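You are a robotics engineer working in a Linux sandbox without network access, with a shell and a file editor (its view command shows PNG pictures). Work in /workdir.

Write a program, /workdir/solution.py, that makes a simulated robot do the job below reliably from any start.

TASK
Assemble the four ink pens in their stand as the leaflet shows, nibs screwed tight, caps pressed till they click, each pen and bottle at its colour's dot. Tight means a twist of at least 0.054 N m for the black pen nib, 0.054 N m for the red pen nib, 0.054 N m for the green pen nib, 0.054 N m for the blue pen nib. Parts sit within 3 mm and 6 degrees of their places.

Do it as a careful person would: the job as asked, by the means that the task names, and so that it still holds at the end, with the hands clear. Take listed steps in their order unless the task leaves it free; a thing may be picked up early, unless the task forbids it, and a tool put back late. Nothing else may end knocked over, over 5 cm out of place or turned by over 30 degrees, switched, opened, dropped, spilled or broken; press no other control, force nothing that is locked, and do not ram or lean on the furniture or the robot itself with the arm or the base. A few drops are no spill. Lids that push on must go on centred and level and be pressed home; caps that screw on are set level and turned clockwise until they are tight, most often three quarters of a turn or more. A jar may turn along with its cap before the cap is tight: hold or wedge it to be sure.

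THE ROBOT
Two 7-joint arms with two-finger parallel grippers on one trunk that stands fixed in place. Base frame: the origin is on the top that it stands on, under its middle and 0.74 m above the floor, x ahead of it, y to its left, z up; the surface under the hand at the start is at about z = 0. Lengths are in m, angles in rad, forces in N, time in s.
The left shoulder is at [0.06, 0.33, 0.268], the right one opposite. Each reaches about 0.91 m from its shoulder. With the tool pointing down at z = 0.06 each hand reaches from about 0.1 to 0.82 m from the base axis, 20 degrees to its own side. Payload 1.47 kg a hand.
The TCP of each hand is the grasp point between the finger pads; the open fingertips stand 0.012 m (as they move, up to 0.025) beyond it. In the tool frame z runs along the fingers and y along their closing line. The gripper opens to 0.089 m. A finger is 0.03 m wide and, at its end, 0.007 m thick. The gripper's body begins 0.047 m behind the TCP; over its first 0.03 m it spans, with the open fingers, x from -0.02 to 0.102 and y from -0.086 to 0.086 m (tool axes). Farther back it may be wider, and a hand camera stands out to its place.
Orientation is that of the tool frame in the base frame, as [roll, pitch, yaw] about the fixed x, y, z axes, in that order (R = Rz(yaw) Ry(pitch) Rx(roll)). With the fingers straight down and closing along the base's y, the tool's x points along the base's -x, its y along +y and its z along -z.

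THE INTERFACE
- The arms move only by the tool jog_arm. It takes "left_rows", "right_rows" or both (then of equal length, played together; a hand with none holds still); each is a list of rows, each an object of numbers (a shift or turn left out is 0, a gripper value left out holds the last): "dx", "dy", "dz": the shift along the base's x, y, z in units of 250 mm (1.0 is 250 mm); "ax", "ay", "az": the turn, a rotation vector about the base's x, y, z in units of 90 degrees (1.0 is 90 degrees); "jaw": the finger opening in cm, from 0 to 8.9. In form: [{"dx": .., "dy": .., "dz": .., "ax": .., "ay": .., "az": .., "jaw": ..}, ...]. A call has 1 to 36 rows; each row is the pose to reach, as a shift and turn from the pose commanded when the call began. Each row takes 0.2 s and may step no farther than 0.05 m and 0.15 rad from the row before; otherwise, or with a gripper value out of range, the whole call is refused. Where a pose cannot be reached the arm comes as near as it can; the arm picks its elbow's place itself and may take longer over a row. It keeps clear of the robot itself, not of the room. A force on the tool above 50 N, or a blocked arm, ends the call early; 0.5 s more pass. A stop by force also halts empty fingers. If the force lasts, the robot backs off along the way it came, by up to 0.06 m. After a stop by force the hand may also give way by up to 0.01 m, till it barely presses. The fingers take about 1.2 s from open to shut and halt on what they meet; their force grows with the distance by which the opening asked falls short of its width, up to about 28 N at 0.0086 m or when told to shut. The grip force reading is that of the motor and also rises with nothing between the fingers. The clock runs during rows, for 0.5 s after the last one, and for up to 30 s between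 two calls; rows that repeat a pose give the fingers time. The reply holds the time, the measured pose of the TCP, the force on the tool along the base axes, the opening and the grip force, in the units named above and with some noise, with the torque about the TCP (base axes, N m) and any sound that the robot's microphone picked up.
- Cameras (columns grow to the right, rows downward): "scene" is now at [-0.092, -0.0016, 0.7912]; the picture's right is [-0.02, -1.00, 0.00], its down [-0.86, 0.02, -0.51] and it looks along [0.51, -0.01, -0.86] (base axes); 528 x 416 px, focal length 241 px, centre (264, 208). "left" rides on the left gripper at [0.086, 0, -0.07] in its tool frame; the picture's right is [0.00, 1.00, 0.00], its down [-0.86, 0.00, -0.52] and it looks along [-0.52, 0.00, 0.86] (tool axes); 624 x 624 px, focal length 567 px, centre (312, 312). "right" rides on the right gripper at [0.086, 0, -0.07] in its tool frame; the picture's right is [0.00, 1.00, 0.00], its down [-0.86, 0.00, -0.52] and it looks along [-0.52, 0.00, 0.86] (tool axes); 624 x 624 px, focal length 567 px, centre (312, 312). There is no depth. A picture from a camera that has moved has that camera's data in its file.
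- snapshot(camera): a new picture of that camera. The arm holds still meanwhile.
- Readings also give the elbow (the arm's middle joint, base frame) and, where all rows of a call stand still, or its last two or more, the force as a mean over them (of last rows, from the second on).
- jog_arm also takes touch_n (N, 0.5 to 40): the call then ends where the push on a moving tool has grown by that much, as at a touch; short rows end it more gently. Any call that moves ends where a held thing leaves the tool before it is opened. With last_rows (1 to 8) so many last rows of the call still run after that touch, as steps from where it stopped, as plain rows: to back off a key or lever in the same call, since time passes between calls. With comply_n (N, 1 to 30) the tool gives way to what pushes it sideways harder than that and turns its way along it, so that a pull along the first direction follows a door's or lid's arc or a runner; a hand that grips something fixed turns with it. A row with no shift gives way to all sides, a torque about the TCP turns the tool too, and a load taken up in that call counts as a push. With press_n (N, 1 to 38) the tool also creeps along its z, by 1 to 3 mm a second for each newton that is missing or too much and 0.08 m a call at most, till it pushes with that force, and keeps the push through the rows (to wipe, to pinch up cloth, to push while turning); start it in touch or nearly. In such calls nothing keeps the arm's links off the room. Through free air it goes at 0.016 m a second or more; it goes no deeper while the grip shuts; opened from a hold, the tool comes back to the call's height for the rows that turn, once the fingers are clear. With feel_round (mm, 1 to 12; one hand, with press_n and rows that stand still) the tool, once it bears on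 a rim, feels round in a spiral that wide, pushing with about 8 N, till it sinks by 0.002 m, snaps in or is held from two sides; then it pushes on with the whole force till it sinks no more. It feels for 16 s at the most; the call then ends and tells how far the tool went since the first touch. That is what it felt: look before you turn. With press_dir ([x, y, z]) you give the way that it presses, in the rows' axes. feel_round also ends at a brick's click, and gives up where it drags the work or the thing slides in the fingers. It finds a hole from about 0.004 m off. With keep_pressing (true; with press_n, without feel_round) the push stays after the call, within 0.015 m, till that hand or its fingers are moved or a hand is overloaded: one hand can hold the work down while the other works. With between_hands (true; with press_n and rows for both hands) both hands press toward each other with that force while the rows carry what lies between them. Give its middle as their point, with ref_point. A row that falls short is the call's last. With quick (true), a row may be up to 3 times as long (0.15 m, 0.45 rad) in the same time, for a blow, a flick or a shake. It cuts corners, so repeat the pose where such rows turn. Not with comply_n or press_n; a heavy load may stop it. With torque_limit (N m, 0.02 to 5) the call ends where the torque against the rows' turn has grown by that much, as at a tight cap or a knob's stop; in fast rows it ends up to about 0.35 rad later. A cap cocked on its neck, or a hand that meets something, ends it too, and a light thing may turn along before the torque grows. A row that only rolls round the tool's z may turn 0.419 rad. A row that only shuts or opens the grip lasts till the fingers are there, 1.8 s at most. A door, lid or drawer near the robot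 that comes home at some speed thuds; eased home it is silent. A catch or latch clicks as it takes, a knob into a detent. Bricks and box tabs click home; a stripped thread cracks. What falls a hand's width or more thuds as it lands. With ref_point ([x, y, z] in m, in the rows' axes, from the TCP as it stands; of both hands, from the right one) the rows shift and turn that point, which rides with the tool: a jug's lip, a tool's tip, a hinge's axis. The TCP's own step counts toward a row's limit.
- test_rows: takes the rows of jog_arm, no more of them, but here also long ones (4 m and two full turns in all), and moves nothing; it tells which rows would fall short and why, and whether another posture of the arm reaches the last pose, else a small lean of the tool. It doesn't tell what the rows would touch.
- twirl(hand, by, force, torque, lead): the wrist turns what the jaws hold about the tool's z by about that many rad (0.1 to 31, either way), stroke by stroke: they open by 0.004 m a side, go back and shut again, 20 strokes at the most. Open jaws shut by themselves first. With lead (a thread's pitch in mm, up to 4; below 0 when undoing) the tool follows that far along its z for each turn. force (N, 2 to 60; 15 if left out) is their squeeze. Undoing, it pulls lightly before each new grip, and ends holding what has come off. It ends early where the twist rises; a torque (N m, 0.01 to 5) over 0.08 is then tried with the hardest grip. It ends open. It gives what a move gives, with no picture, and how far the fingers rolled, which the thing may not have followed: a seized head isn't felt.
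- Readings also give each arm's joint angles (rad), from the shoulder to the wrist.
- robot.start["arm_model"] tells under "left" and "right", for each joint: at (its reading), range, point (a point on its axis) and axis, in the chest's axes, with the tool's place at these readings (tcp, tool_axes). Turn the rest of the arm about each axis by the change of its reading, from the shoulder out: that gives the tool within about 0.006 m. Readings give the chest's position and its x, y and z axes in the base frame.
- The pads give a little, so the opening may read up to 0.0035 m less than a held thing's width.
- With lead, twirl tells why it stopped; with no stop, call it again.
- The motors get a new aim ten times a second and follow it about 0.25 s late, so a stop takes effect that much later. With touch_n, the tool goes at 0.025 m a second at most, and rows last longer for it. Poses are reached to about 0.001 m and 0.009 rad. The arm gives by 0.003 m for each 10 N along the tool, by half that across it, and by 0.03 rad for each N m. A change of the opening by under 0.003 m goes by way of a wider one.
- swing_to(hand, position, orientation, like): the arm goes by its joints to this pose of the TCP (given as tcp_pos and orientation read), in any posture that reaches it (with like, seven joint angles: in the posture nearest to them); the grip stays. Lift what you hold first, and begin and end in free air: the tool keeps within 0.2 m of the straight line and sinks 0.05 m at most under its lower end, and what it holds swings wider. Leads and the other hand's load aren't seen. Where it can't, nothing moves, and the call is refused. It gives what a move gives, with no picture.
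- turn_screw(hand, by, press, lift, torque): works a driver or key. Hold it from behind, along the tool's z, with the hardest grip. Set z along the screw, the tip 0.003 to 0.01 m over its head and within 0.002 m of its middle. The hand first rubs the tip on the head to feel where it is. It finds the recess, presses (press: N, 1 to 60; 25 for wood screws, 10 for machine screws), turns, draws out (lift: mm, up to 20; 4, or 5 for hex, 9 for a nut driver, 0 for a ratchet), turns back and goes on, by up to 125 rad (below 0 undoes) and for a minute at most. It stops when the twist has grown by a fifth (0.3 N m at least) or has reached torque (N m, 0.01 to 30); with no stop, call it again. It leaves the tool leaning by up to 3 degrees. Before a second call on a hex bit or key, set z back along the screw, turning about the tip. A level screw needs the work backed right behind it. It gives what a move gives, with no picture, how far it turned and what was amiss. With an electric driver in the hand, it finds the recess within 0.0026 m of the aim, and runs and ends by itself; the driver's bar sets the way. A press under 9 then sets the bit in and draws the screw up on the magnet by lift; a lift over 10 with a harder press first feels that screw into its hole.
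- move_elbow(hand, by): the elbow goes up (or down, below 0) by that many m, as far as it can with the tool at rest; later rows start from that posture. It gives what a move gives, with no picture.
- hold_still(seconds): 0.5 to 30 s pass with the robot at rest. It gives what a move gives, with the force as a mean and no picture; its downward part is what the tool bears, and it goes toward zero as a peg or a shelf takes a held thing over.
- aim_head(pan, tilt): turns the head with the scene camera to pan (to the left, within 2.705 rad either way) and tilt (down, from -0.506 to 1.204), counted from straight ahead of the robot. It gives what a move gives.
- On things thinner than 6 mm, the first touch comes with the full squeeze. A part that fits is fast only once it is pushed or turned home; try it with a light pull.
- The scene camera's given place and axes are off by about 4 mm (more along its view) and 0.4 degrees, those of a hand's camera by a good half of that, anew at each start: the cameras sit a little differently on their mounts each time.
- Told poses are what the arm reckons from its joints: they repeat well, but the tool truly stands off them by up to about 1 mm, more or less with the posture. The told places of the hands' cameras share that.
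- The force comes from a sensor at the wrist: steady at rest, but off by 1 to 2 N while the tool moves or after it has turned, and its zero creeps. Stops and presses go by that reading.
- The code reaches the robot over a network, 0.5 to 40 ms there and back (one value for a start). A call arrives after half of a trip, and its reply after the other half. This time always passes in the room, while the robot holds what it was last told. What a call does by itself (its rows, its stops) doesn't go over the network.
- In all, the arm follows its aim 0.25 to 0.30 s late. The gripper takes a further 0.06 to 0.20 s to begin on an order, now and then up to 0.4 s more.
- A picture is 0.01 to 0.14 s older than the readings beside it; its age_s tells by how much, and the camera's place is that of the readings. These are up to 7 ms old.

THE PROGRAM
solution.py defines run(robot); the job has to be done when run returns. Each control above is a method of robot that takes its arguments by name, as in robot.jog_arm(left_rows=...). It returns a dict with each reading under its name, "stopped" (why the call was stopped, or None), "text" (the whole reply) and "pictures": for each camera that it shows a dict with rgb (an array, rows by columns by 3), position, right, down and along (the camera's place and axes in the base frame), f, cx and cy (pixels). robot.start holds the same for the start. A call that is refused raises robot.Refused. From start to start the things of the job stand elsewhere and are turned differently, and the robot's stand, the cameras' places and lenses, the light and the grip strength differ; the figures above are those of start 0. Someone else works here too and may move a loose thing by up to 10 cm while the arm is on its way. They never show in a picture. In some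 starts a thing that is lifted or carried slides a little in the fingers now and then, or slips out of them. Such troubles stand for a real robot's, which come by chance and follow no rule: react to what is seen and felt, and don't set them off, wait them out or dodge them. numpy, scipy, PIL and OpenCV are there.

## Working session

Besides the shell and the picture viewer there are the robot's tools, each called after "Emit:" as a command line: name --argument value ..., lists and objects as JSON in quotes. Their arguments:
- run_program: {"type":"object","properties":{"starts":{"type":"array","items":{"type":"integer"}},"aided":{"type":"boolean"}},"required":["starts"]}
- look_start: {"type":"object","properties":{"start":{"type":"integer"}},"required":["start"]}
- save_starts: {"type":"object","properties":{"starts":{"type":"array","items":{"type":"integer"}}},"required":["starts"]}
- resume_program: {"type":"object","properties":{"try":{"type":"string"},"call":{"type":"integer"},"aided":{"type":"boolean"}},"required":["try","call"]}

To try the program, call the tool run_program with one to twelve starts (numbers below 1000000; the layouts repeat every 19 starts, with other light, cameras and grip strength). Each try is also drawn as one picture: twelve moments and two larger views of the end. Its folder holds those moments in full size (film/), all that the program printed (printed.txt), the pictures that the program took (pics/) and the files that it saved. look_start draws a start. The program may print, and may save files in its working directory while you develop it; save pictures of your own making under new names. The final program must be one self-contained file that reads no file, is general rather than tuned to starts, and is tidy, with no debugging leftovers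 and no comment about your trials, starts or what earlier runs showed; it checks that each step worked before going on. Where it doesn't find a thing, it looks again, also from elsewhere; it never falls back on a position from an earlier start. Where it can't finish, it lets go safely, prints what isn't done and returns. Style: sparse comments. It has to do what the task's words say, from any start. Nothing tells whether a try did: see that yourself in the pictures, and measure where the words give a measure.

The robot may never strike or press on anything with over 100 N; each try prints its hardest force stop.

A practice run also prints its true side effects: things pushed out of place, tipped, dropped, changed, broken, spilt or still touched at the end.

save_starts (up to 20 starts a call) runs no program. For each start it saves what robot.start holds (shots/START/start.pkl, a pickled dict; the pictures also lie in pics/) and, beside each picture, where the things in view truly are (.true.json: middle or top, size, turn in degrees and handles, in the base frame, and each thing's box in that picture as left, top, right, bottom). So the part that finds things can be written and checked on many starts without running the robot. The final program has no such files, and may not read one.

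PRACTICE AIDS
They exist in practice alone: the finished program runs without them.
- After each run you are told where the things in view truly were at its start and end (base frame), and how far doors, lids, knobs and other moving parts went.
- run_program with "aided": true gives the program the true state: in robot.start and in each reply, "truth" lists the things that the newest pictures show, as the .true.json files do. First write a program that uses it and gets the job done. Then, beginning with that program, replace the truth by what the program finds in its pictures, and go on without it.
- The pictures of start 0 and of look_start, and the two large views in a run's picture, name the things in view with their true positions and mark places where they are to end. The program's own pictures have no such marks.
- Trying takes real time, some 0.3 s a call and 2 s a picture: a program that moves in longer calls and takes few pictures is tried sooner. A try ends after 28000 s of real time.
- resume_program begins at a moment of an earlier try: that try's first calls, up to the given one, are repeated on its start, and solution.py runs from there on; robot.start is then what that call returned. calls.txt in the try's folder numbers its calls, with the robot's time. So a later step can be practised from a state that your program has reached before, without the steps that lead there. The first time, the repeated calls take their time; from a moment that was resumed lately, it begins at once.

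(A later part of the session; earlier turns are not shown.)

```bash
cd /workdir/dev/src && cat 00_head.py 10_shapes.py 20_picture.py
```

```text
"""Assemble four ink pens and stow two bottles in their stand, in the leaflet's order."""
import itertools
from dataclasses import dataclass, replace

import cv2
import numpy as np
from scipy.ndimage import gaussian_filter1d, maximum_filter1d
from scipy.spatial import cKDTree
from scipy.spatial.transform import Rotation

MM = 0.001
PI = np.pi
UP = np.array([0.0, 0.0, 1.0])
DOWN = np.diag([-1.0, 1.0, -1.0])
INKS = ("black", "red", "green", "blue")
FILLINGS = ("sepia", "white")

STAND_TOP = 28 * MM
PEN_HOLES = np.array([78, 26, -26, -78]) * MM
WELLS = np.array([136, -136]) * MM
DOT_ROW = -30 * MM
RACK_TOP = 26 * MM
RACK_FLOOR = 6 * MM
BOARD_TOP = 12 * MM
HOLDER_TOPS = {"rack": RACK_TOP, "board": BOARD_TOP}
HOLDER_HALF = np.array([50, 100]) * MM
HOLDER_GRID = np.array([(x, y, 0) for x in (-26, 26) for y in (-78, -26, 26, 78)]) * MM

PAD_HALF = 15.5 * MM
CAMERA_AT = np.array([0.086, 0.0, -0.07])
CAMERA_LEAN = 0.5436


# ---------------------------------------------------------------- geometry

def unit(v):
    return v / np.maximum(np.linalg.norm(v, axis=-1, keepdims=True), 1e-12)


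def norm(v):
    return float(np.linalg.norm(v))


def turn(vector):
    return cv2.Rodrigues(np.asarray(vector, float))[0]


def turn_vector(matrix):
    return Rotation.from_matrix(matrix).as_rotvec()


def yawed(angle):
    return turn(UP * angle)


def heading(angle):
    return np.array([np.cos(angle), np.sin(angle), 0.0])


def bearing(v):
    return float(np.arctan2(v[1], v[0]))


def wrap(angle, period=2 * PI):
    return (angle + period / 2) % period - period / 2


def swing(a, b):
    """The shortest rotation vector that takes direction a to direction b."""
    axis = np.cross(a, b)
    return unit(axis) * np.arctan2(norm(axis), a @ b)


def circle(radius, z=0.0, count=48):
    angles = np.arange(count) * 2 * PI / count
    return np.stack([radius * np.cos(angles), radius * np.sin(angles), np.full(count, z)], 1)


@dataclass(frozen=True, eq=False)
class Pose:
    p: np.ndarray
    R: np.ndarray

    def __matmul__(self, other):
        return Pose(self.p + self.R @ other.p, self.R @ other.R)

    def __call__(self, points):
        return np.asarray(points, float) @ self.R.T + self.p

    def inverse(self):
        return Pose(-self.R.T @ self.p, self.R.T)

    def shifted(self, by):
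        return Pose(self.p + by, self.R)

    def turned(self, vector, about):
        R = turn(vector)
        return Pose(about + R @ (self.p - about), R @ self.R)

    @property
    def axis(self):
        return self.R[:, 2]

    @property
    def yaw(self):
        return bearing(self.R[:, 0])


def level(x, y, z, yaw=0.0):
    return Pose(np.array([x, y, z], float), yawed(yaw))


# ---------------------------------------------------------------- shapes

class Shape:
    """A part as a stack of convex pieces: (paint, [(height, radius), ...], corners), in mm."""

    def __init__(self, width, *pieces):
        self.width = width * MM
        self.paints = [paint for paint, _, _ in pieces]
        self.corners = [np.vstack([circle(r * MM, z * MM, n) for z, r in rings]) for _, rings, n in pieces]
        self.spans = [(rings[0][0] * MM, rings[-1][0] * MM) for _, rings, _ in pieces]
        self.profile = np.array([ring for _, rings, _ in pieces if len(rings) > 1 for ring in rings]) * MM
        self.length, self.radius = self.profile.max(0)
        self.patches = {paint: np.array(rings) * MM for paint, rings, _ in pieces if rings[-1][0] - rings[0][0] > 4}

    def hulls(self, picture, pose):
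        """Each piece's paint and outline (on the part and in the picture), the nearest first."""
        eye = pose.inverse()(picture.pose.p)[2]
        order = np.argsort([max(low - eye, eye - high) for low, high in self.spans])
        found = []
        for i in order:
            pixels = picture.project(pose(self.corners[i]))
            ring = cv2.convexHull(pixels.astype(np.float32), returnPoints=False)[:, 0]
            found.append((self.paints[i], self.corners[i][ring], pixels[ring]))
        return found

    def edges(self, picture, pose):
        """Points of the part on its visible edges, with their outward normals in the picture."""
        points, normals, nearer = [], [], []
        for _, corners, pixels in self.hulls(picture, pose):
            sides = np.roll(pixels, -1, 0) - pixels
            lengths = np.linalg.norm(sides, axis=1)
            outward = unit(sides)[:, ::-1] * [1, -1]
            ends = np.cumsum(lengths)
            count = int(np.clip(ends[-1] / 4, 6, 90))
            along = (np.arange(count) + 0.5) * ends[-1] / count
            side = np.searchsorted(ends, along)
            share = (1 - (ends[side] - along) / np.maximum(lengths[side], 1e-9))[:, None]
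            spots = corners[side] * (1 - share) + np.roll(corners, -1, 0)[side] * share
            at = picture.project(pose(spots))
            shown = np.ones(count, bool)
            for other, out in nearer:
                shown &= ((at[:, None] - other) * out).sum(-1).max(1) > 0.4
            nearer.append((pixels, outward))
            points.append(spots[shown])
            normals.append(outward[side][shown])
        return np.vstack(points), np.vstack(normals)


class FlatShape:
    """Edges drawn on a plane, given as closed polygons."""

    def __init__(self, polygons, spacing):
        points, tangents = [], []
        for polygon in polygons:
            for a, b in zip(polygon, np.roll(polygon, -1, 0)):
                count = int(np.clip(round(norm(b - a) / spacing), 1, 24))
                for share in np.arange(1, count + 1) / (count + 1):
                    points.append(a + share * (b - a))
                    tangents.append(unit(b - a))
        self.points, self.tangents = np.array(points), np.array(tangents)

    def edges(self, picture, pose):
        step = picture.project(pose(self.points + 1e-4 * self.tangents)) - picture.project(pose(self.points))
        return self.points, unit(step)[:, ::-1] * [1, -1]


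def rectangle(x0, x1, y0, y1):
    return np.array([[x0, y0, 0], [x1, y0, 0], [x1, y1, 0], [x0, y1, 0]], float)


SHAPES = {
    "barrel": Shape(17, ("ink", [(0, 8.1), (2, 9.81), (80, 9.81)], 6), ("ink", [(80.01, 9.81)], 6),
                    ("metal", [(80.02, 5.4), (84, 5.4)], 32), ("bore", [(84.01, 4.65)], 32)),
    "cartridge": Shape(8.5, ("ink", [(0, 2.6), (3, 4.25), (64, 4.25)], 24),
                       ("white", [(64, 4.25), (74.5, 4.25), (76, 3.2)], 24)),
    "nib": Shape(15, ("ink", [(0, 7.5), (22, 7.5), (32, 3.0)], 32), ("metal", [(32, 3.0), (37, 1.3)], 16),
                 ("metal", [(37, 0.5), (42, 0.5)], 6)),
    "cap": Shape(19.6, ("ink", [(0, 9.8), (1.5, 9.8)], 32), ("metal", [(1.5, 9.9), (6.5, 9.9)], 32),
                 ("ink", [(6.5, 9.8), (47, 9.8), (48, 9.2)], 32)),
    "bottle": Shape(22, ("ink", [(0, 15), (2, 17), (42, 17), (50, 10)], 40),
                    ("black", [(50, 11), (63, 11), (64, 10.4)], 32)),
}

STAND_OUTLINE = rectangle(-42, 30, -168, 168) * MM
STAND_HOLES = ([circle(10.39 * MM, 0, 6) + [0, y, 0] for y in PEN_HOLES]
               + [circle(17.85 * MM, 0, 32) + [0, y, 0] for y in WELLS])
STAND_DOTS = [circle(8.0 * MM, 0.45 * MM, 20) + [DOT_ROW, y, 0] for y in PEN_HOLES]
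STAND_MARKS = [circle(11 * MM, 0, 12), circle(9 * MM, 0, 12) + [DOT_ROW, 0, 0],
               circle(9 * MM, -42 * MM, 12)[:, ::-1] - UP * STAND_TOP / 2]
STAND = FlatShape([STAND_OUTLINE] + STAND_HOLES + STAND_DOTS, 3.4 * MM)
HOLDER_OUTLINE = rectangle(-HOLDER_HALF[0], HOLDER_HALF[0], -HOLDER_HALF[1], HOLDER_HALF[1])
HOLDER = FlatShape([HOLDER_OUTLINE], 5 * MM)
LEAFLET_PRINT = np.array([(139 * s, y, 265 * s) for s in np.linspace(0.07, 1, 8) for y in range(-210, 211, 30)]) * MM
OUTLINES = {"stand": STAND_OUTLINE, "rack": HOLDER_OUTLINE, "board": HOLDER_OUTLINE}


@dataclass(frozen=True, eq=False)
class Part:
    """A part whose pose has its origin at the foot and its z along the part."""
    kind: str
    colour: str
    pose: Pose

    @property
    def shape(self):
        return SHAPES[self.kind]

    @property
    def key(self):
        return self.kind, self.colour

    @property
    def upright(self):
        return self.pose.axis[2] > 0.95

    @property
    def middle(self):
        return self.at(self.shape.length / 2)

    def at(self, height):
        return self.pose.p + self.pose.axis * height

    def placed(self, pose):
        return replace(self, pose=pose)


def fingertip(opening):
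    """How far the fingertips stand beyond the TCP."""
    return float(np.interp(opening / MM, [0, 12, 25, 40, 60, 75, 89], [23.7, 24.5, 24.5, 23.5, 20.5, 17, 12])) * MM


def finger_boxes(opening):
    """Boxes round both fingers and their links, as (low, high) corners in the tool's frame."""
    half, tip = opening / 2 / MM, fingertip(opening) / MM
    one = [((-15.7, half, tip - 41), (15.7, half + 7, tip)),
           ((-9, half + 7, tip - 41), (9, half + 14, tip - 5)),
           ((-15, half + 2, -48), (15, half + 19, tip - 39)),
           ((-8, half + 19, -48), (8, half + 34, tip - 47)),
           ((-8, half + 34, -80), (8, min(half + 50, 86), tip - 57))]
    other = [((a[0], -b[1], a[2]), (b[0], -a[1], b[2])) for a, b in one]
    return np.array(one + other) * MM


BODY_BOXES = np.array([((-27, -51, -85), (27, 51, -46)), ((-38, -51, -170), (38, 51, -85)),
                       ((68, -16, -99), (104, 16, -63)), ((30, -8, -126), (80, 8, -84)),
                       ((-57, -19, -120), (-28, 19, -77))]) * MM


def box_corners(box):
    return np.array(list(itertools.product(*np.transpose(box))))


# ---------------------------------------------------------------- pictures

def ramp(value, zero, one):
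    return np.clip((value - zero) / (one - zero), 0, 1)


def fill(canvas, pixels, value):
    cv2.fillConvexPoly(canvas, np.round(np.clip(pixels, -9000, 9000) * 16).astype(np.int32), value, shift=4)


def sample(image, pixels, outside=0.0):
    pixels = np.asarray(pixels, np.float32)
    flat = pixels.reshape(-1, pixels.shape[-2], 2)
    values = cv2.remap(image, flat, None, cv2.INTER_LINEAR, borderMode=cv2.BORDER_CONSTANT,
                       borderValue=(outside,) * 3)
    return values.reshape(pixels.shape[:-1] + image.shape[2:])


def paint_maps(image, clear):
    """How much each pixel of a white-balanced image looks like each paint, from 0 to 1."""
    warm = clear & (image[..., 0] > 1.1 * image[..., 2])
    r, g, b = np.moveaxis(np.log(image / np.median(np.append(image[warm, 0], 120)) + 0.05), -1, 0)
    light = np.maximum(np.maximum(r, g), b)
    # Shade is reddish here, so warmth is taken net of brightness.
    magenta, warmth = r + b - 2 * g, r - b + 0.5 * light
    maps = {"red": ramp(magenta, 0.25, 0.45) * ramp(warmth, 0.55, 0.85),
            "green": ramp(magenta + 0.12 * warmth, -0.12, -0.3),
            "blue": ramp(b - r + 0.4 * magenta, 0.15, 0.35) * ramp(b - g, 0.12, 0.25)}
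    plain = 1 - np.maximum.reduce(list(maps.values()))
    maps["black"] = plain * ramp(light + 0.7 * warmth, -0.25, -0.55)
    maps["sepia"] = plain * ramp(warmth, 0.4, 0.6) * ramp(magenta, 0.0, 0.08) * ramp(light, -0.15, -0.35)
    maps["wood"] = plain * ramp(warmth, 0.38, 0.5) * ramp(magenta, 0.16, 0.08) * ramp(r - b, 0.35, 0.5)
    maps["white"] = plain * ramp(r - b + 0.3 * np.minimum(light, 0), 0.15, 0.08) * ramp(light, -0.45, -0.2)
    maps["dark"] = np.minimum(maps["black"] + maps["sepia"], 1)
    return {name: value.astype(np.float32) for name, value in maps.items()}


class Picture:
    """A camera's picture with its pose (x right, y down, z along the view)."""

    def __init__(self, data, arm=None):
        axes = np.array([data["right"], data["down"], data["along"]], float).T
        self.told = Pose(np.array(data["position"], float), Rotation.from_matrix(axes).as_matrix())
        self.focal = data["f"]
        self.centre = np.array([data["cx"], data["cy"]]) - 0.5
        self.image = cv2.GaussianBlur(np.asarray(data["rgb"], np.float32), (0, 0), 0.8)
        self.pose = self.told
        self.white = np.ones(3)
        self.clear = np.ones(self.image.shape[:2], np.float32)
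        self.paints = None
        if arm:
            self.side, self.tool, self.opening = arm.side, arm.told, arm.opening
            self.correct(arm)

    def correct(self, arm):
        """Applies the arm's calibration and masks its fingers."""
        self.pose = (self.told @ arm.mount).shifted(arm.offset)
        self.white, self.paints = arm.white, None
        self.clear[:] = 1
        tool = self.tool.shifted(arm.offset)
        for box in finger_boxes(self.opening):
            pixels = self.project(tool(box_corners(box))).astype(np.float32)
            fill(self.clear, cv2.convexHull(pixels)[:, 0], 0)
        margin = 9 if arm.calibrated else 41
        self.clear = cv2.erode(self.clear, np.ones((margin, margin), np.uint8))

    def project(self, points):
        seen = (np.asarray(points) - self.pose.p) @ self.pose.R
        return self.centre + self.focal * seen[..., :2] / np.maximum(seen[..., 2:], 0.01)

    def on_plane(self, pixels, z):
        flat = (np.asarray(pixels, float) - self.centre) / self.focal
        rays = np.concatenate([flat, np.ones(flat.shape[:-1] + (1,))], -1) @ self.pose.R.T
        return self.pose.p + rays * (z - self.pose.p[2]) / np.minimum(rays[..., 2:], -0.02)

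    def shows(self, points):
        return sample(self.clear, self.project(np.atleast_2d(points))) > 0.99

    def scale(self, point):
        """Pixels to the metre at this point."""
        return self.focal / max((point - self.pose.p) @ self.pose.axis, 0.01)

    def paint(self, name):
        if self.paints is None:
            self.paints = paint_maps(self.image / self.white.astype(np.float32), self.clear > 0)
        return self.paints[name]


def edge_profiles(picture, pixels, normals, reach):
    """The edge strength along each normal, in half pixels from -reach to reach."""
    steps = np.arange(-reach - 1, reach + 1.01, 0.5)
    across = pixels[:, None] + steps[:, None] * normals[:, None]
    sideways = normals[:, None, ::-1] * [1, -1]
    colours = sum(sample(picture.image, across + k * sideways) for k in (-1.2, 0, 1.2)) / 3
    slope = np.linalg.norm(colours[:, 4:] - colours[:, :-4], axis=-1)
    brightness = gaussian_filter1d(colours.mean(-1), 24, axis=1)[:, 2:-2]
    clear = sample(picture.clear, across) > 0.99
    return slope / (brightness + 30) * (clear[:, 4:] & clear[:, :-4])


def nearest_peaks(profiles, reach, expected, spread):
    """For each profile the place (pixels) and the weight of the likeliest edge near the expected one."""
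    a, b, c = profiles[:, :-2], profiles[:, 1:-1], profiles[:, 2:]
    places = np.arange(1, profiles.shape[1] - 1) / 2 - reach + 0.25 * (a - c) / np.minimum(a - 2 * b + c, -1e-6)
    weights = ramp(b, 0.03, 0.16) * ((b >= a) & (b > c) & (a > 0) & (c > 0))
    weights *= b / np.maximum(maximum_filter1d(b, 13, axis=1), 1e-6)
    best = (weights * np.exp(-0.5 * np.minimum(((places - expected[:, None]) / spread) ** 2, 50))).argmax(1)
    rows = np.arange(len(best))
    return np.where(weights[rows, best] > 0, places[rows, best], expected), weights[rows, best]


def fit_edges(shape, pictures, place, spread, reaches=(14, 5, 3), hide=(), above=-1.0, noise=1.5):
    """Fits place(x, picture), a pose of the shape, to the pictures' edges.

    x starts at zero and is expected within `spread`. Returns x and the share of the edges that was found.
    """
    spread = np.asarray(spread, float)
    x = np.zeros(len(spread))
    random = np.random.default_rng(0)
    support = 0.0
    for reach in reaches:
        slopes, profiles = [], []
        for picture in pictures:
            pose = place(x * spread, picture)
            points, normals = shape.edges(picture, pose)
            spots = pose(points)
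            shown = picture.shows(spots) & ~hidden(picture, spots, hide) & (spots[:, 2] > above)
            if shown.sum() < 6:
                continue
            points, normals = points[shown], normals[shown]
            pixels = picture.project(pose(points))
            moved = [picture.project(place((x + step) * spread, picture)(points)) for step in 1e-3 * np.eye(len(x))]
            slopes.append(((np.array(moved) - pixels) * normals).sum(-1).T / 1e-3)
            profiles.append(edge_profiles(picture, pixels, normals, reach))
        if not slopes:
            return x * spread, 0.0
        slopes, profiles = np.vstack(slopes), np.vstack(profiles)
        step = coarse_step(slopes, profiles, reach, x, random) if reach > 6 else np.zeros(len(x))
        for width in (2.0, 1.5, 1.0, 0.7, 0.7):
            found, weights = nearest_peaks(profiles, reach, slopes @ step, 1.5 * width)
            trust = weights / (1 + ((found - slopes @ step) / width) ** 2) ** 2 / noise ** 2
            weighted = slopes.T * trust
            step = np.linalg.solve(weighted @ slopes + np.eye(len(x)), weighted @ found - x)
        x = x + step
        support = float(np.mean(ramp(weights, 0, 0.4) * (np.abs(found - slopes @ step) < 1.5)))
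    return x * spread, support


def coarse_step(slopes, profiles, reach, x, random):
    """A random search, narrowing by rounds, for the step that puts most edge points on edges."""
    strength = ramp(profiles, 0.03, 0.25) * profiles / np.maximum(maximum_filter1d(profiles, 13, axis=1), 1e-6)
    rows = np.arange(len(slopes))
    sizes, ways = np.linalg.eigh(slopes.T @ slopes / len(slopes))
    steps = np.zeros((1, len(x)))
    for scatter, blur in ((reach / 2, reach / 3), (reach / 4, reach / 5), (reach / 8, 2.0), (0.7, 1.2)):
        smooth = np.pad(gaussian_filter1d(strength, blur, axis=1), ((0, 0), (1, 1)))
        widths = np.minimum(scatter / np.sqrt(len(x) * np.maximum(sizes, 1e-9)), 2.4 * scatter / reach)
        tries = steps[random.integers(len(steps), size=150 * len(x))]
        steps = np.vstack([steps, tries + random.normal(size=tries.shape) * widths @ ways.T])
        columns = np.clip(np.round(2 * (steps @ slopes.T + reach)) + 1, 0, smooth.shape[1] - 1).astype(int)
        merit = smooth[rows, columns].mean(1) - 0.003 * ((steps + x) ** 2).sum(1)
        steps = steps[np.argsort(-merit)[:12]]
    return steps[0]


def hidden(picture, points, parts):
    """Which points lie behind one of these parts."""
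    behind = np.zeros(len(points), bool)
    rays = points - picture.pose.p
    ranges = np.linalg.norm(rays, axis=1)
    for part in parts:
        heights = np.linspace(0.08, 0.92, 9) * part.shape.length
        radii = np.interp(heights, *part.shape.profile.T) + 1.5 * MM
        centres = part.pose.p + np.outer(heights, part.pose.axis) - picture.pose.p
        along = unit(rays) @ centres.T
        aside = (centres ** 2).sum(1) - along ** 2
        behind |= ((aside < radii ** 2) & (along < ranges[:, None])).any(1)
    return behind
```

```bash
cd /workdir/dev/src && cat 30_find.py 35_parts.py
```

```text
# ---------------------------------------------------------------- finding things

CELL = 2 * MM
TABLE_CELLS = np.stack(np.meshgrid(np.arange(-0.05, 0.8, CELL), np.arange(-0.8, 0.8, CELL), [0.0],
                                   indexing="ij"), -1)[:, :, 0]


def top_view(pictures, values, z):
    """The pictures' values as they lie on the plane at height z, and where any picture shows it."""
    total, count = 0, 0
    for picture, value in zip(pictures, values):
        pixels = picture.project(TABLE_CELLS + z * UP)
        shown = sample(picture.clear, pixels) > 0.99
        total, count = total + sample(value, pixels) * shown, count + shown
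    return (total / np.maximum(count, 1)).astype(np.float32), count > 0


def best_match(view, shown, layers, yaws, z):
    """Where a pattern of (polygon, weight) layers correlates best with a top view."""
    left, top, width, height = cv2.boundingRect(shown.astype(np.uint8))
    view = (view * shown)[top:top + height, left:left + width]
    half = int(max(np.linalg.norm(polygon, axis=1).max() for polygon, _ in layers) / CELL) + 2
    best = (0.0, None)
    for yaw in yaws if view.size else ():
        pattern = np.zeros((2 * half + 1, 2 * half + 1), np.float32)
        for polygon, weight in layers:
            fill(pattern, (polygon @ yawed(yaw).T)[:, 1::-1] / CELL + half, weight)
        scores = cv2.filter2D(view, -1, pattern / pattern[pattern > 0].sum(), borderType=cv2.BORDER_CONSTANT)
        _, score, _, (column, row) = cv2.minMaxLoc(scores)
        if score > best[0]:
            best = (score, level(*TABLE_CELLS[top + row, left + column, :2], z, yaw))
    return best


def nudged(pose, x):
    """The pose shifted by x[:3] and turned by x[3] about the vertical."""
    return pose.turned(UP * x[3], pose.p).shifted(x[:3])


def find_stand(picture):
    pale = np.log(picture.image.min(-1) + 10)
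    view, shown = top_view([picture], [pale], STAND_TOP)
    view = np.clip(view - np.median(pale[picture.clear > 0]), -0.25, 0.45) - 0.1
    layers = ([(rectangle(-52, 40, -178, 178) * MM, -1.5), (STAND_OUTLINE, 1)]
              + [(spot, -2) for spot in STAND_HOLES + STAND_DOTS])
    _, guess = best_match(view, shown, layers, np.radians(np.arange(-180, 180, 3)), STAND_TOP)
    if guess is None:
        return None
    x, support = fit_edges(STAND, [picture], lambda x, _: nudged(guess, x), [0.004, 0.004, 0.004, 0.03], (10, 4, 3))
    return nudged(guess, x) if support > 0.7 and picture.shows(guess(STAND.points)).mean() > 0.5 else None


def calibrate(pictures, stand):
    """The error of a hand camera's mount and the stand's pose, from views of the stand."""
    def mount(x):
        return Pose(x[4:7], turn(x[7:10]))

    def place(x, picture):
        return picture.pose @ (picture.told @ mount(x)).inverse() @ nudged(stand, x)

    spread = [0.004, 0.004, 0.001, 0.01] + [0.002] * 3 + [0.004] * 3
    x, support = fit_edges(STAND, pictures, place, spread, (24, 12, 5, 3), noise=5)
    return mount(x), nudged(stand, x), support


def white_balance(pictures, stand):
    spots = stand([[x, y, 0] for x in (-0.03, -0.01, 0.015) for y in (-0.104, -0.052, 0, 0.052, 0.104)])
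    colours = np.vstack([sample(p.image, p.project(spots))[p.shows(spots)] for p in pictures])
    return np.median(colours / colours.mean(1, keepdims=True), 0)


def read_dots(pictures, stand):
    """Where along the stand each colour's pen or bottle belongs."""
    def share(paint, y):
        spots = stand(circle(4 * MM, 0, 8) + [DOT_ROW, y, 0])
        return np.mean(np.concatenate([[0]] + [sample(p.paint(paint), p.project(spots))[p.shows(spots)] for p in pictures]))

    places = {}
    for colours, ys in ((INKS, PEN_HOLES), (FILLINGS, WELLS)):
        shares = {pair: share(*pair) for pair in itertools.product(colours, ys)}
        order = max(itertools.permutations(ys), key=lambda order: sum(shares[pair] for pair in zip(colours, order)))
        places.update(zip(colours, order))
    return places


def find_holders(pictures):
    """The wooden rack and peg board, as far as the pictures show them; their heights tell them apart."""
    found = {}
    woods = [picture.paint("wood") for picture in pictures]
    layers = [(rectangle(-62, 62, -112, 112) * MM, -1.5), (HOLDER_OUTLINE, 1)]
    view, shown = top_view(pictures, woods, BOARD_TOP)
    while len(found) < 2 and (view > 0.5).sum() * CELL ** 2 > 0.006:
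        near = cv2.dilate(cv2.erode((view > 0.5).astype(np.uint8), np.ones((9, 9))), np.ones((41, 41))) > 0
        score, guess = best_match(view, shown & near, layers, np.radians(np.arange(0, 180, 3)), BOARD_TOP)
        if score < 0.35:
            break
        fits = []
        for name, top in HOLDER_TOPS.items():
            start = level(*guess.p[:2], top, guess.yaw)
            x, support = fit_edges(HOLDER, pictures, lambda x, _: nudged(start, x), [0.008, 0.008, 0.0005, 0.04],
                                   (24, 10, 4, 3))
            fits.append((support, name, nudged(start, x)))
        support, name, pose = max(fits, key=lambda fit: fit[0])
        corners = np.any([picture.shows(pose(HOLDER_OUTLINE)) for picture in pictures], 0)
        if support > 0.45 and corners.sum() >= 2:
            found.setdefault(name, pose)
        fill(view, (guess(1.2 * HOLDER_OUTLINE) - TABLE_CELLS[0, 0])[:, 1::-1] / CELL, 0)
    return found


def climb(merit, starts, spread, rounds=5, count=60):
    """A random search round the best of the starts, narrowing by rounds. Returns the best row and its merit."""
    random = np.random.default_rng(0)
    rows = np.atleast_2d(starts)
    for round_ in range(rounds + 1):
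        merits = merit(rows)
        rows = rows[np.argsort(-merits)[:5]]
        if round_ < rounds:
            tries = rows[random.integers(len(rows), size=count)]
            rows = np.vstack([rows, tries + random.normal(size=tries.shape) * spread * 0.65 ** round_])
    return rows[0], float(merits.max())


def find_leaflet(pictures):
    shares, ys = np.array([0.04, 0.2, 0.45, 0.7, 0.95]), np.linspace(-0.2, 0.2, 9)
    inside = np.array([(0.139 * s, y, 0.265 * s) for s in shares for y in ys])
    outside = np.array([(-0.012, y, 0) for y in ys] + [(0.139 * s, y, 0.265 * s) for s in shares for y in (-0.222, 0.222)])

    def merit(rows):
        frames = Rotation.from_rotvec(rows[:, 2:] * UP).as_matrix()
        total = 0
        for points, sign in ((inside, 1), (outside, -1)):
            spots = points @ frames.transpose(0, 2, 1) + (rows * [1, 1, 0])[:, None]
            for picture, white in zip(pictures, whites):
                total = total + sign * sample(white, picture.project(spots)).sum(1)
        return total

    whites = [(cv2.morphologyEx(p.paint("white"), cv2.MORPH_CLOSE, np.ones((15, 15))) - 0.6) * p.clear for p in pictures]
    grid = itertools.product(np.arange(0.3, 0.7, 0.02), np.arange(-0.4, 0.4, 0.04), np.arange(-0.8, 0.81, 0.1))
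    (x, y, yaw), score = climb(merit, list(grid), [0.012, 0.03, 0.06], 7, 100)
    return level(x, y, 0, yaw) if score > 12 else None


def probes(rings, feet, axes, eye):
    """For many poses of a round piece: points inside and just outside its outline, and how fully it faces the eye."""
    sight = unit(feet + axes * rings[:, 0].mean() - eye)
    side = unit(np.cross(axes, sight))
    along = np.cross(sight, side)
    sin, cos = (axes * along).sum(1)[:, None], np.abs((axes * sight).sum(1))[:, None]

    def points(heights, aside, ahead):
        return (feet[:, None] + heights[..., None] * axes[:, None]
                + aside[..., None] * side[:, None] + ahead[..., None] * along[:, None])

    heights = np.linspace(rings[0, 0] + 1.5 * MM, rings[-1, 0] - 1.5 * MM, 6)
    radii = np.interp(heights, *rings.T)
    ends = np.repeat([-0.6, 0, 0, 0, 0, 0.6] * radii, 3)
    inside = points(np.repeat(heights, 3), np.outer(radii, [-0.6, 0, 0.6]).ravel(), ends * cos)
    angles = np.radians([-60, -25, 25, 60, 120, 155, 205, 240])
    reach = np.hypot(np.sin(angles), cos * np.cos(angles))
    height, radius = np.moveaxis(rings[(np.stack([sin * np.cos(angles), reach], -1) @ rings.T).argmax(-1)], -1, 0)
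    margin = 2.5 * MM
    beyond = points(height, (radius / reach + margin) * np.sin(angles), (radius * cos ** 2 / reach + margin) * np.cos(angles))
    beside = points(np.repeat(heights[1:-1], 2), np.tile([-1, 1], 4) * (rings[:, 1].max() + margin), 0 * cos)
    return inside, np.concatenate([beyond, beside], 1), ramp(sin[:, 0], 0.05, 0.55)


class Evidence:
    """The paints in some pictures, less the pixels that known things account for."""

    def __init__(self, pictures):
        self.pictures = pictures
        self.free = [picture.clear.copy() for picture in pictures]

    def cover(self, points):
        for picture, free in zip(self.pictures, self.free):
            ahead = points[(points - picture.pose.p) @ picture.pose.axis > 0.03]
            if len(ahead) > 2:
                fill(free, cv2.convexHull(picture.project(ahead).astype(np.float32))[:, 0], 0)

    def cover_shade(self, footprint):
        """Covers the dark seam under those sides of a block that face the camera."""
        for picture, free in zip(self.pictures, self.free):
            for a, b in zip(footprint, np.roll(footprint, -1, 0)):
                outward = np.cross(unit(b - a), UP)
                seam = np.array([end + by for end in (a, b) for by in (4 * MM * outward, 7 * MM * UP)])
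                if (picture.pose.p - a) @ outward > -0.02 and ((seam - picture.pose.p) @ picture.pose.axis).min() > 0.03:
                    fill(free, cv2.convexHull(picture.project(seam).astype(np.float32))[:, 0], 0)

    def account_for(self, part):
        for corners in part.shape.corners:
            self.cover(part.pose(corners + MM * unit(corners - corners.mean(0))))

    def likeness(self, telltales, feet, axes):
        """For many poses at once, how well the paints fill their outlines and stop there, and in how many views."""
        score, views = 0, 0
        for rings, paint, share in telltales:
            total, weight = np.zeros((2, len(feet)))
            for picture, free in zip(self.pictures, self.free):
                if not (np.abs(picture.project(feet) - picture.centre) < 1.5 * picture.centre).all(1).any():
                    continue
                inside, outside, trust = probes(rings, feet, axes, picture.pose.p)
                values = []
                for pixels in (picture.project(inside), picture.project(outside)):
                    seen = sample(free, pixels)
                    values.append((sample(picture.paint(paint), pixels) * seen).sum(1) / (seen.sum(1) + 1e-6))
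                    trust = trust * ramp(seen.mean(1), 0.15, 0.9)
                total, weight = total + (values[0] - values[1]) * trust, weight + trust
            score, views = score + share * total / (weight + 0.15), views + share * weight
        return score, views

    def blobs(self, paint):
        for picture, free in zip(self.pictures, self.free):
            mask = (cv2.blur(picture.paint(paint) * free, (5, 5)) > 0.55).astype(np.uint8)
            _, _, stats, centres = cv2.connectedComponentsWithStats(cv2.morphologyEx(mask, cv2.MORPH_OPEN, np.ones((5, 5))))
            for area, centre in zip(stats[1:, cv2.CC_STAT_AREA], centres[1:]):
                spot = picture.on_plane(centre, 0.02)
                around = picture.project(spot + np.vstack([circle(0.04, 0, 24), circle(0.06, 0, 24)]))
                off_table = sample(picture.paint("dark") * free, around).sum() > 0.4 * sample(free, around).sum()
                if 5 * MM < np.sqrt(area) / picture.scale(spot) < 60 * MM and not off_table:
                    yield picture, centre


def telltales(kind, colour, sunk=0.0):
    """The pieces by which a part is known: their rings, their paint and their share in the verdict."""
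    patches = SHAPES[kind].patches
    if kind == "bottle":
        return [(patches["black"], "black", 1.0)]
    rings = patches["ink"]
    if sunk:
        rings = np.vstack([[sunk, np.interp(sunk, *rings.T)], rings[rings[:, 0] > sunk]])
    if kind == "cartridge":
        return [(rings, "dark" if colour == "black" else colour, 0.65), (patches["white"], "white", 0.35)]
    return [(rings, colour, 1.0)]


def directions(bearings, tilts):
    return np.stack([np.cos(bearings) * np.sin(tilts), np.sin(bearings) * np.sin(tilts), np.cos(tilts)], -1)


def resting_pose(middle, height, bearing_, tilt):
    """The pose whose point at this height is at the middle; a lying barrel has a flat side down."""
    R = yawed(bearing_) @ turn([0, tilt, 0]) @ yawed(PI / 2)
    return Pose(middle - height * R[:, 2], R)


def lookalikes(part, pictures):
    """What else the part's telltale paint leaves open: a bottle's filling, or which way round a part lies."""
    if part.kind == "bottle":
        return [replace(part, colour=filling_of(part, pictures))]
    middle = part.at(part.shape.patches["ink"][[0, -1], 0].mean())
    return [part] if part.upright else [part, part.placed(part.pose.turned(PI * UP, middle))]


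def filling_of(bottle, pictures):
    body = bottle.pose(np.vstack([circle(r * MM, z * MM, 12) for r, z in ((15, 44), (15, 38), (15, 5))]))
    brown = np.concatenate([sample(p.paint("sepia"), p.project(body))[p.shows(body)] for p in pictures])
    return "sepia" if brown.sum() > 0.12 * len(brown) else "white"
```

```bash
cd /workdir/dev/src && cat 40_arm.py 50_plan.py
```

```text
# ---------------------------------------------------------------- arms

class Trouble(Exception):
    """A step went wrong; the job looks again and retries."""


class Link:
    """The robot's controls together with its newest readings."""

    def __init__(self, robot):
        self.robot = robot
        self.readings = dict(robot.start)
        self.clicks = 0

    def call(self, control, **arguments):
        try:
            reply = getattr(self.robot, control)(**arguments)
        except self.robot.Refused as refusal:
            raise Trouble(f"{control} was refused: {refusal}") from refusal
        self.readings.update(reply)
        self.clicks += any(line.startswith("heard") and ("snap" in line or "click" in line)
                           for line in reply.get("text", "").splitlines())
        return reply


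class Chain:
    """An arm's kinematics."""

    def __init__(self, model, chest):
        self.at = np.array(model["at"])
        self.limits = np.array(model["range"])
        self.points = chest(model["point"])
        self.axes = unit(np.array(model["axis"]) @ chest.R.T)
        axes = Rotation.from_matrix(np.transpose(model["tool_axes"])).as_matrix()
        self.tool = chest @ Pose(np.array(model["tcp"]), axes)
        self.shoulder = self.points[0]

    def forward(self, joints):
        R, p = np.eye(3), np.zeros(3)
        points, axes = [], []
        for point, axis, angle in zip(self.points, self.axes, joints - self.at):
            points.append(R @ point + p)
            axes.append(R @ axis)
            R = R @ turn(axis * angle)
            p = points[-1] - R @ point
        return Pose(p, R) @ self.tool, np.array(points), np.array(axes)

    def solve(self, goal, joints):
        """Joint angles near the given ones, leaning to a raised elbow; None if the goal is out of reach."""
        for round_ in range(12):
            tool, points, axes = self.forward(joints)
            error = np.r_[goal.p - tool.p, 0.3 * cv2.Rodrigues(goal.R @ tool.R.T)[0][:, 0]]
            if round_ and norm(error) < 1.5 * MM:
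                return joints
            slopes = np.vstack([np.cross(axes, tool.p - points).T, 0.3 * axes.T])
            drift = np.zeros(7)
            drift[2] = -np.clip(0.5 * joints[2], -0.2, 0.2) if round_ == 0 else 0
            step = drift + slopes.T @ np.linalg.solve(slopes @ slopes.T + 2e-4 * np.eye(6), error - slopes @ drift)
            joints = joints + step / max(1, norm(step) / 0.5)
        return None

    def posture(self, goal):
        """The natural joint angles for a pose, elbow up; None if it has none within the limits."""
        yaw, lean = yaw_and_lean(goal)
        wrist = goal.p - 0.25 * goal.axis
        azimuth = bearing(wrist - self.shoulder)
        senses = np.sign(self.axes[:, 2])
        joints = np.array([senses[0] * azimuth, -0.3, 0, 2.5, 0, 0.85, senses[6] * wrap(yaw - azimuth - PI)])
        for share in np.linspace(0, 1, int(norm(lean) / 0.4) + 1)[::-1]:
            solved = self.solve(goal.turned(-share * lean, wrist), joints)
            joints = joints if solved is None else solved
        joints[6] = wrap(joints[6])
        return joints if solved is not None and self.room(joints).min() > 0.04 else None

    def room(self, joints):
        """Each joint's distance from its nearer limit."""
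        return np.minimum(joints - self.limits[:, 0], self.limits[:, 1] - joints)


def tool_pose(position, yaw, lean=(0, 0, 0)):
    """The tool pointing down with its camera facing along yaw, then leant by a level rotation vector."""
    return Pose(np.asarray(position, float), turn(lean) @ yawed(yaw) @ DOWN)


def yaw_and_lean(pose):
    lean = swing(-UP, pose.axis)
    return bearing(-(turn(-lean) @ pose.R)[:, 0]), lean


def view_pose(target, yaw, slant, distance):
    """The tool's pose at which its camera faces the target, at this slant from the vertical."""
    tool = tool_pose(np.zeros(3), yaw, np.cross(heading(yaw), UP) * (slant - CAMERA_LEAN))
    sight = heading(yaw) * np.sin(slant) - UP * np.cos(slant)
    return tool.shifted(target - sight * distance - tool(CAMERA_AT))


def straight(start, goal, step=0.04, angle=0.13):
    """Poses along a straight move. The last step is short, as the arm lands truest after a short one."""
    shift, rotation = goal.p - start.p, turn_vector(goal.R @ start.R.T)
    count = max(1, int(np.ceil(max(norm(shift) / step, norm(rotation) / angle) - 1e-6)))
    shares = list(np.arange(1, count + 1) / count)
    last = 1 / max(norm(shift) / (3 * MM), norm(rotation) / 0.03, 1e-6)
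    if last < 0.55 / count:
        shares.insert(-1, 1 - last)
    return [Pose(start.p + s * shift, turn(s * rotation) @ start.R) for s in shares]


class Arm:
    """One arm. Its poses are in the frame that both arms share after calibration."""

    def __init__(self, link, side):
        self.link, self.side = link, side
        self.sense = 1 if side == "left" else -1
        chest = Pose(np.array(link.readings["chest position"]), np.array(link.readings["chest axes"]).T)
        self.chain = Chain(link.readings["arm_model"][side], chest)
        self.mount = Pose(np.zeros(3), np.eye(3))
        self.offset = np.zeros(3)
        self.white = np.ones(3)
        self.calibrated = False
        self.commanded, self.arrivals = self.told, 1
        self.held = None
        self.parked = False

    def read(self, name):
        return np.array(self.link.readings[f"{self.side}_{name}"], float)

    @property
    def told(self):
        return Pose(self.read("tcp_pos"), Rotation.from_euler("xyz", self.read("orientation")).as_matrix())

    @property
    def pose(self):
        return self.told.shifted(self.offset)

    @property
    def aim(self):
        return self.commanded.shifted(self.offset)

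    @property
    def joints(self):
        return self.read("joint angles")

    @property
    def opening(self):
        return float(self.read("opening"))

    def rows(self, poses, jaw=None):
        rows = []
        for pose in poses:
            values = np.r_[(pose.p - self.aim.p) / 0.25, turn_vector(pose.R @ self.aim.R.T) / (PI / 2)]
            rows.append(dict(zip(("dx", "dy", "dz", "ax", "ay", "az"), values.tolist())))
            if jaw is not None:
                rows[-1]["jaw"] = round(float(jaw) * 100, 3)
        return {f"{self.side}_rows": rows}

    def follow(self, poses, jaw=None, **options):
        """Plays the poses as rows and keeps track of the pose that is then commanded."""
        for first in range(0, len(poses), 36):
            batch = poses[first:first + 36]
            way = [self.aim] + batch
            reply = self.link.call("jog_arm", **self.rows(batch, jaw), **options)
            if "press_n" in options or "comply_n" in options:
                self.forget_aim()
            elif reply["stopped"]:
                self.commanded = self.nearest_on(way).shifted(-self.offset)
            else:
                self.commanded = batch[-1].shifted(-self.offset)
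            self.refine_aim(moved=norm(way[0].p - way[-1].p) > 2 * MM and not options)
            if reply["stopped"]:
                break
        return reply

    def nearest_on(self, way):
        fine = [pose for a, b in zip(way, way[1:]) for pose in straight(a, b, 0.4 * MM, 0.004)]
        here = self.pose
        return min(fine, key=lambda pose: norm(pose.p - here.p) + 0.05 * norm(pose.R - here.R))

    def forget_aim(self):
        self.commanded, self.arrivals = self.told, 1

    def refine_aim(self, moved):
        shift, rotation = self.told.p - self.commanded.p, turn_vector(self.told.R @ self.commanded.R.T)
        if norm(self.read("ft_force")) > 3.5:
            return
        if norm(shift) > 3 * MM or norm(rotation) > 0.03:
            self.forget_aim()
        elif moved:
            self.arrivals += 1
            gain = max(1 / self.arrivals, 0.1)
            self.commanded = Pose(self.commanded.p + gain * shift, turn(gain * rotation) @ self.commanded.R)

    def move(self, goal, step=0.04, **options):
        return self.follow(straight(self.aim, goal, step), **options)

    def set_jaw(self, opening):
        return self.follow([self.aim], jaw=opening)

    def look(self):
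        return Picture(self.link.call("snapshot", camera=self.side)["pictures"][self.side], self)


# ---------------------------------------------------------------- keeping clear

SAFE_HEIGHT = 0.105
TIP_GAP = 1.5 * MM
JAW_MARGIN = 10 * MM
WIDE_OPEN = 0.089
GRIPS = {"barrel": (56, 64), "cartridge": (59,), "nib": (7, 14), "cap": (20, 27), "bottle": (26, 31)}


def block_points(outline, top, spacing=5 * MM):
    (x0, y0, _), (x1, y1, _) = outline.min(0), outline.max(0)
    xs, ys = (np.linspace(a, b, int((b - a) / spacing) + 2) for a, b in ((x0, x1), (y0, y1)))
    return np.array([(x, y, -depth) for x in xs for y in ys
                     for depth in (np.arange(0, top, spacing) if x in (x0, x1) or y in (y0, y1) else [0])])


def skin_points(shape):
    heights = np.linspace(0, shape.length, int(shape.length / (5 * MM)) + 2)
    return np.vstack([circle(np.interp(z, *shape.profile.T), z, 12) for z in heights])


SKINS = {kind: skin_points(shape) for kind, shape in SHAPES.items()}
SKINS["stand"] = np.vstack([block_points(STAND_OUTLINE, STAND_TOP)]
                           + [block_points(rectangle(-18, 6, y, y + 22) * MM, MM) - UP * 0.02 for y in (-190, 168)])
SKINS["rack"] = block_points(HOLDER_OUTLINE, RACK_TOP)
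SKINS["board"] = np.vstack([block_points(HOLDER_OUTLINE, BOARD_TOP)]
                           + [circle(r * MM, z * MM, 8) + peg for peg in HOLDER_GRID for r, z in ((6, 5), (6, 10), (2, 10))])
SKINS["leaflet"] = np.array([(x, y, z) for y in np.linspace(-0.21, 0.21, 29) for share in np.linspace(0, 1, 20)
                             for x, z in ((0.139 * share, 0.265 * share), (0.193 - 0.1 * share, 0.18 * share))])


def box_gap(points, boxes):
    """The least distance from the points to the boxes."""
    if not len(points):
        return np.inf
    beyond = np.maximum(boxes[:, None, 0] - points, points - boxes[:, None, 1])
    return float((np.linalg.norm(np.maximum(beyond, 0), axis=-1) + np.minimum(beyond.max(-1), 0)).min())


def clearance(tool, boxes, obstacles, within=0.03):
    """How far boxes that ride with the tool stay from the obstacles, up to `within`."""
    local = tool.inverse()(obstacles)
    near = ((local > boxes[:, 0].min(0) - within) & (local < boxes[:, 1].max(0) + within)).all(1)
    return min(within, box_gap(local[near], boxes))


def lowest(tool, boxes):
    return float(tool.p[2] + np.minimum(boxes[:, 0] * tool.R[2], boxes[:, 1] * tool.R[2]).sum(1).min())


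def link_balls(chain, joints):
    """Centres of balls that cover the wrist and the forearm."""
    tool, points, _ = chain.forward(joints)
    bend = tool.p - tool.axis * ((tool.p - points[5]) @ tool.axis)
    corners = [points[6], bend, points[5], points[3]]
    return np.vstack([np.linspace(a, b, n) for a, b, n in zip(corners, corners[1:], (3, 3, 8))])


def link_clearance(chain, joints, obstacles, radius=0.06):
    balls = link_balls(chain, joints)
    near = obstacles[obstacles[:, 2] > balls[:, 2].min() - radius - 0.04]
    apart = np.linalg.norm(balls[:, None] - near, axis=-1).min() if len(near) else np.inf
    return min(apart, balls[:, 2].min()) - radius


def sweep(arm, start, goal, laps):
    """Poses from start to goal, curving round the shoulder; laps adds whole turns of the wrist."""
    shoulder = arm.chain.shoulder * [1, 1, 0]
    ends = []
    for pose in (start, goal):
        yaw, lean = yaw_and_lean(pose)
        ends.append(np.r_[norm((pose.p - shoulder)[:2]), bearing(pose.p - shoulder), pose.p[2], yaw, lean])
    change = ends[1] - ends[0]
    change[3] = wrap(change[3]) + 2 * PI * laps
    length = norm([change[0], change[1] * max(ends[0][0], ends[1][0]), change[2]])
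    count = max(1, int(np.ceil(max(length / 0.04, (abs(change[3]) + norm(change[4:])) / 0.14))))
    steps = ends[0] + np.outer(np.arange(1, count + 1) / count, change)
    return [tool_pose(shoulder + s[0] * heading(s[1]) + s[2] * UP, s[3], s[4:]) for s in steps]


def postures(chain, joints, poses):
    """The joint angles at each of the poses in turn, or None."""
    found = []
    for pose in poses:
        joints = chain.solve(pose, joints)
        if joints is None:
            return None
        found.append(joints)
    return np.array(found)


def strain(chain, joints):
    """A cost for postures near the joints' limits."""
    return float((ramp(chain.room(joints), np.array([0.5, 0.4, 0.5, 0.25, 0.5, 0.4, 1.0]), -0.1) ** 2).sum())


def hand_boxes(jaw, held=None):
    boxes = [finger_boxes(jaw), BODY_BOXES]
    if held:
        skin = held.pose(SKINS[held.kind])
        boxes.append([[skin.min(0), skin.max(0)]])
    return np.vstack(boxes)


def arm_skin(arm):
    ball = 0.06 * unit(np.array([v for v in itertools.product((-1.0, 0, 1), repeat=3) if any(v)]))
    corners = np.vstack([box_corners(box) for box in hand_boxes(arm.opening, arm.held)])
    return np.vstack([(link_balls(arm.chain, arm.joints)[:, None] + ball).reshape(-1, 3),
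                      (arm.pose(corners)[:, None] + 0.3 * ball[::2]).reshape(-1, 3)])


def route(arm, goal, obstacles, jaw):
    """Poses that go up, across above all loose things, and down to the goal; None if there is no way."""
    start, chain = arm.aim, arm.chain
    boxes = hand_boxes(jaw, arm.held)
    least = np.minimum(chain.room(arm.joints) - 0.05, 0.02)
    ways = []
    for laps in sorted((-1, 0, 1), key=lambda n: len(sweep(arm, start, goal, n)))[:2]:
        flat = [start] + sweep(arm, start, goal, laps)
        bottoms = [lowest(pose, boxes) for pose in flat]
        for height in np.arange(SAFE_HEIGHT, 0.4, 0.015):
            over = [pose.shifted(UP * max(0, height - bottom)) for pose, bottom in zip(flat, bottoms)]
            if any(clearance(pose, boxes, obstacles) < 0.016 for pose in over):
                continue
            angles = postures(chain, arm.joints, over + [goal])
            if angles is None or (chain.room(angles[-1]) < [0.01] * 6 + [-0.2]).any():
                break
            if (chain.room(angles)[:, :6] < least[:6]).any():
                continue
            if min(link_clearance(chain, joints, obstacles) for joints in angles[1:]) > 0.005:
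                rising = straight(start, over[0]) if height > bottoms[0] + MM else []
                sinking = (over[-1:] + straight(over[-1], goal) if height > bottoms[-1] + 4 * MM
                           else straight(over[-2], goal))
                poses = rising + over[1:-1] + sinking
                ways.append((strain(chain, angles[-1]) + 0.01 * len(poses), poses))
                break
    return min(ways, key=lambda way: way[0])[1] if ways else None


def standing_grasps(part):
    tip = fingertip(part.shape.width)
    yaws = part.pose.yaw + np.radians(np.arange(0, 360, 60 if part.kind == "barrel" else 15))
    for yaw, tilt, (rank, height) in itertools.product(yaws, (0, 0.25, -0.25, 0.5, -0.5), enumerate(GRIPS[part.kind])):
        tool = tool_pose(part.at(height * MM + tip), yaw)
        yield 0.5 * rank + 4 * abs(tilt), tool.turned(tool.R[:, 1] * tilt, part.at((height + 8) * MM))


def lying_grasps(part, floor):
    """The hand leans over the part's top end, so that it need not turn quite level to stand the part up."""
    tip, start = fingertip(part.shape.width), GRIPS[part.kind][-1] * MM
    way = bearing(part.pose.axis)
    for camera, lean in itertools.product((1, -1), np.radians([10, 20, 30, 40, 50, 60])):
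        angle = max(lean + np.arcsin(part.pose.axis[2]), 0.02)
        depth = min(part.at(start + 6 * MM)[2] - floor - TIP_GAP, 9 * MM)
        corner = part.at(start + min(depth / np.tan(angle), 2 * PAD_HALF * np.cos(angle) - 9 * MM))
        corner[2] = max(floor + TIP_GAP, corner[2] - 9 * MM)
        tool = tool_pose(np.zeros(3), way + PI * (camera > 0), np.cross(UP, heading(way)) * lean)
        yield abs(angle - 0.5), tool.shifted(corner - tool([camera * PAD_HALF, 0, tip]))


def gripped(part, tool):
    """The part in the tool's frame once the fingers have centred it and squared its flats."""
    pose = tool.inverse() @ part.pose
    pinch = pose.p + pose.axis * (([0, 0, 0.015] - pose.p) @ pose.axis)
    pose = pose.turned(swing(pose.axis, unit(pose.axis * [1, 0, 1])), pinch).shifted(pinch * [0, -1, 0])
    across = np.array([0.0, 1.0, 0.0])
    return part.placed(Pose(pose.p, np.column_stack([np.cross(across, pose.axis), across, pose.axis])))
```

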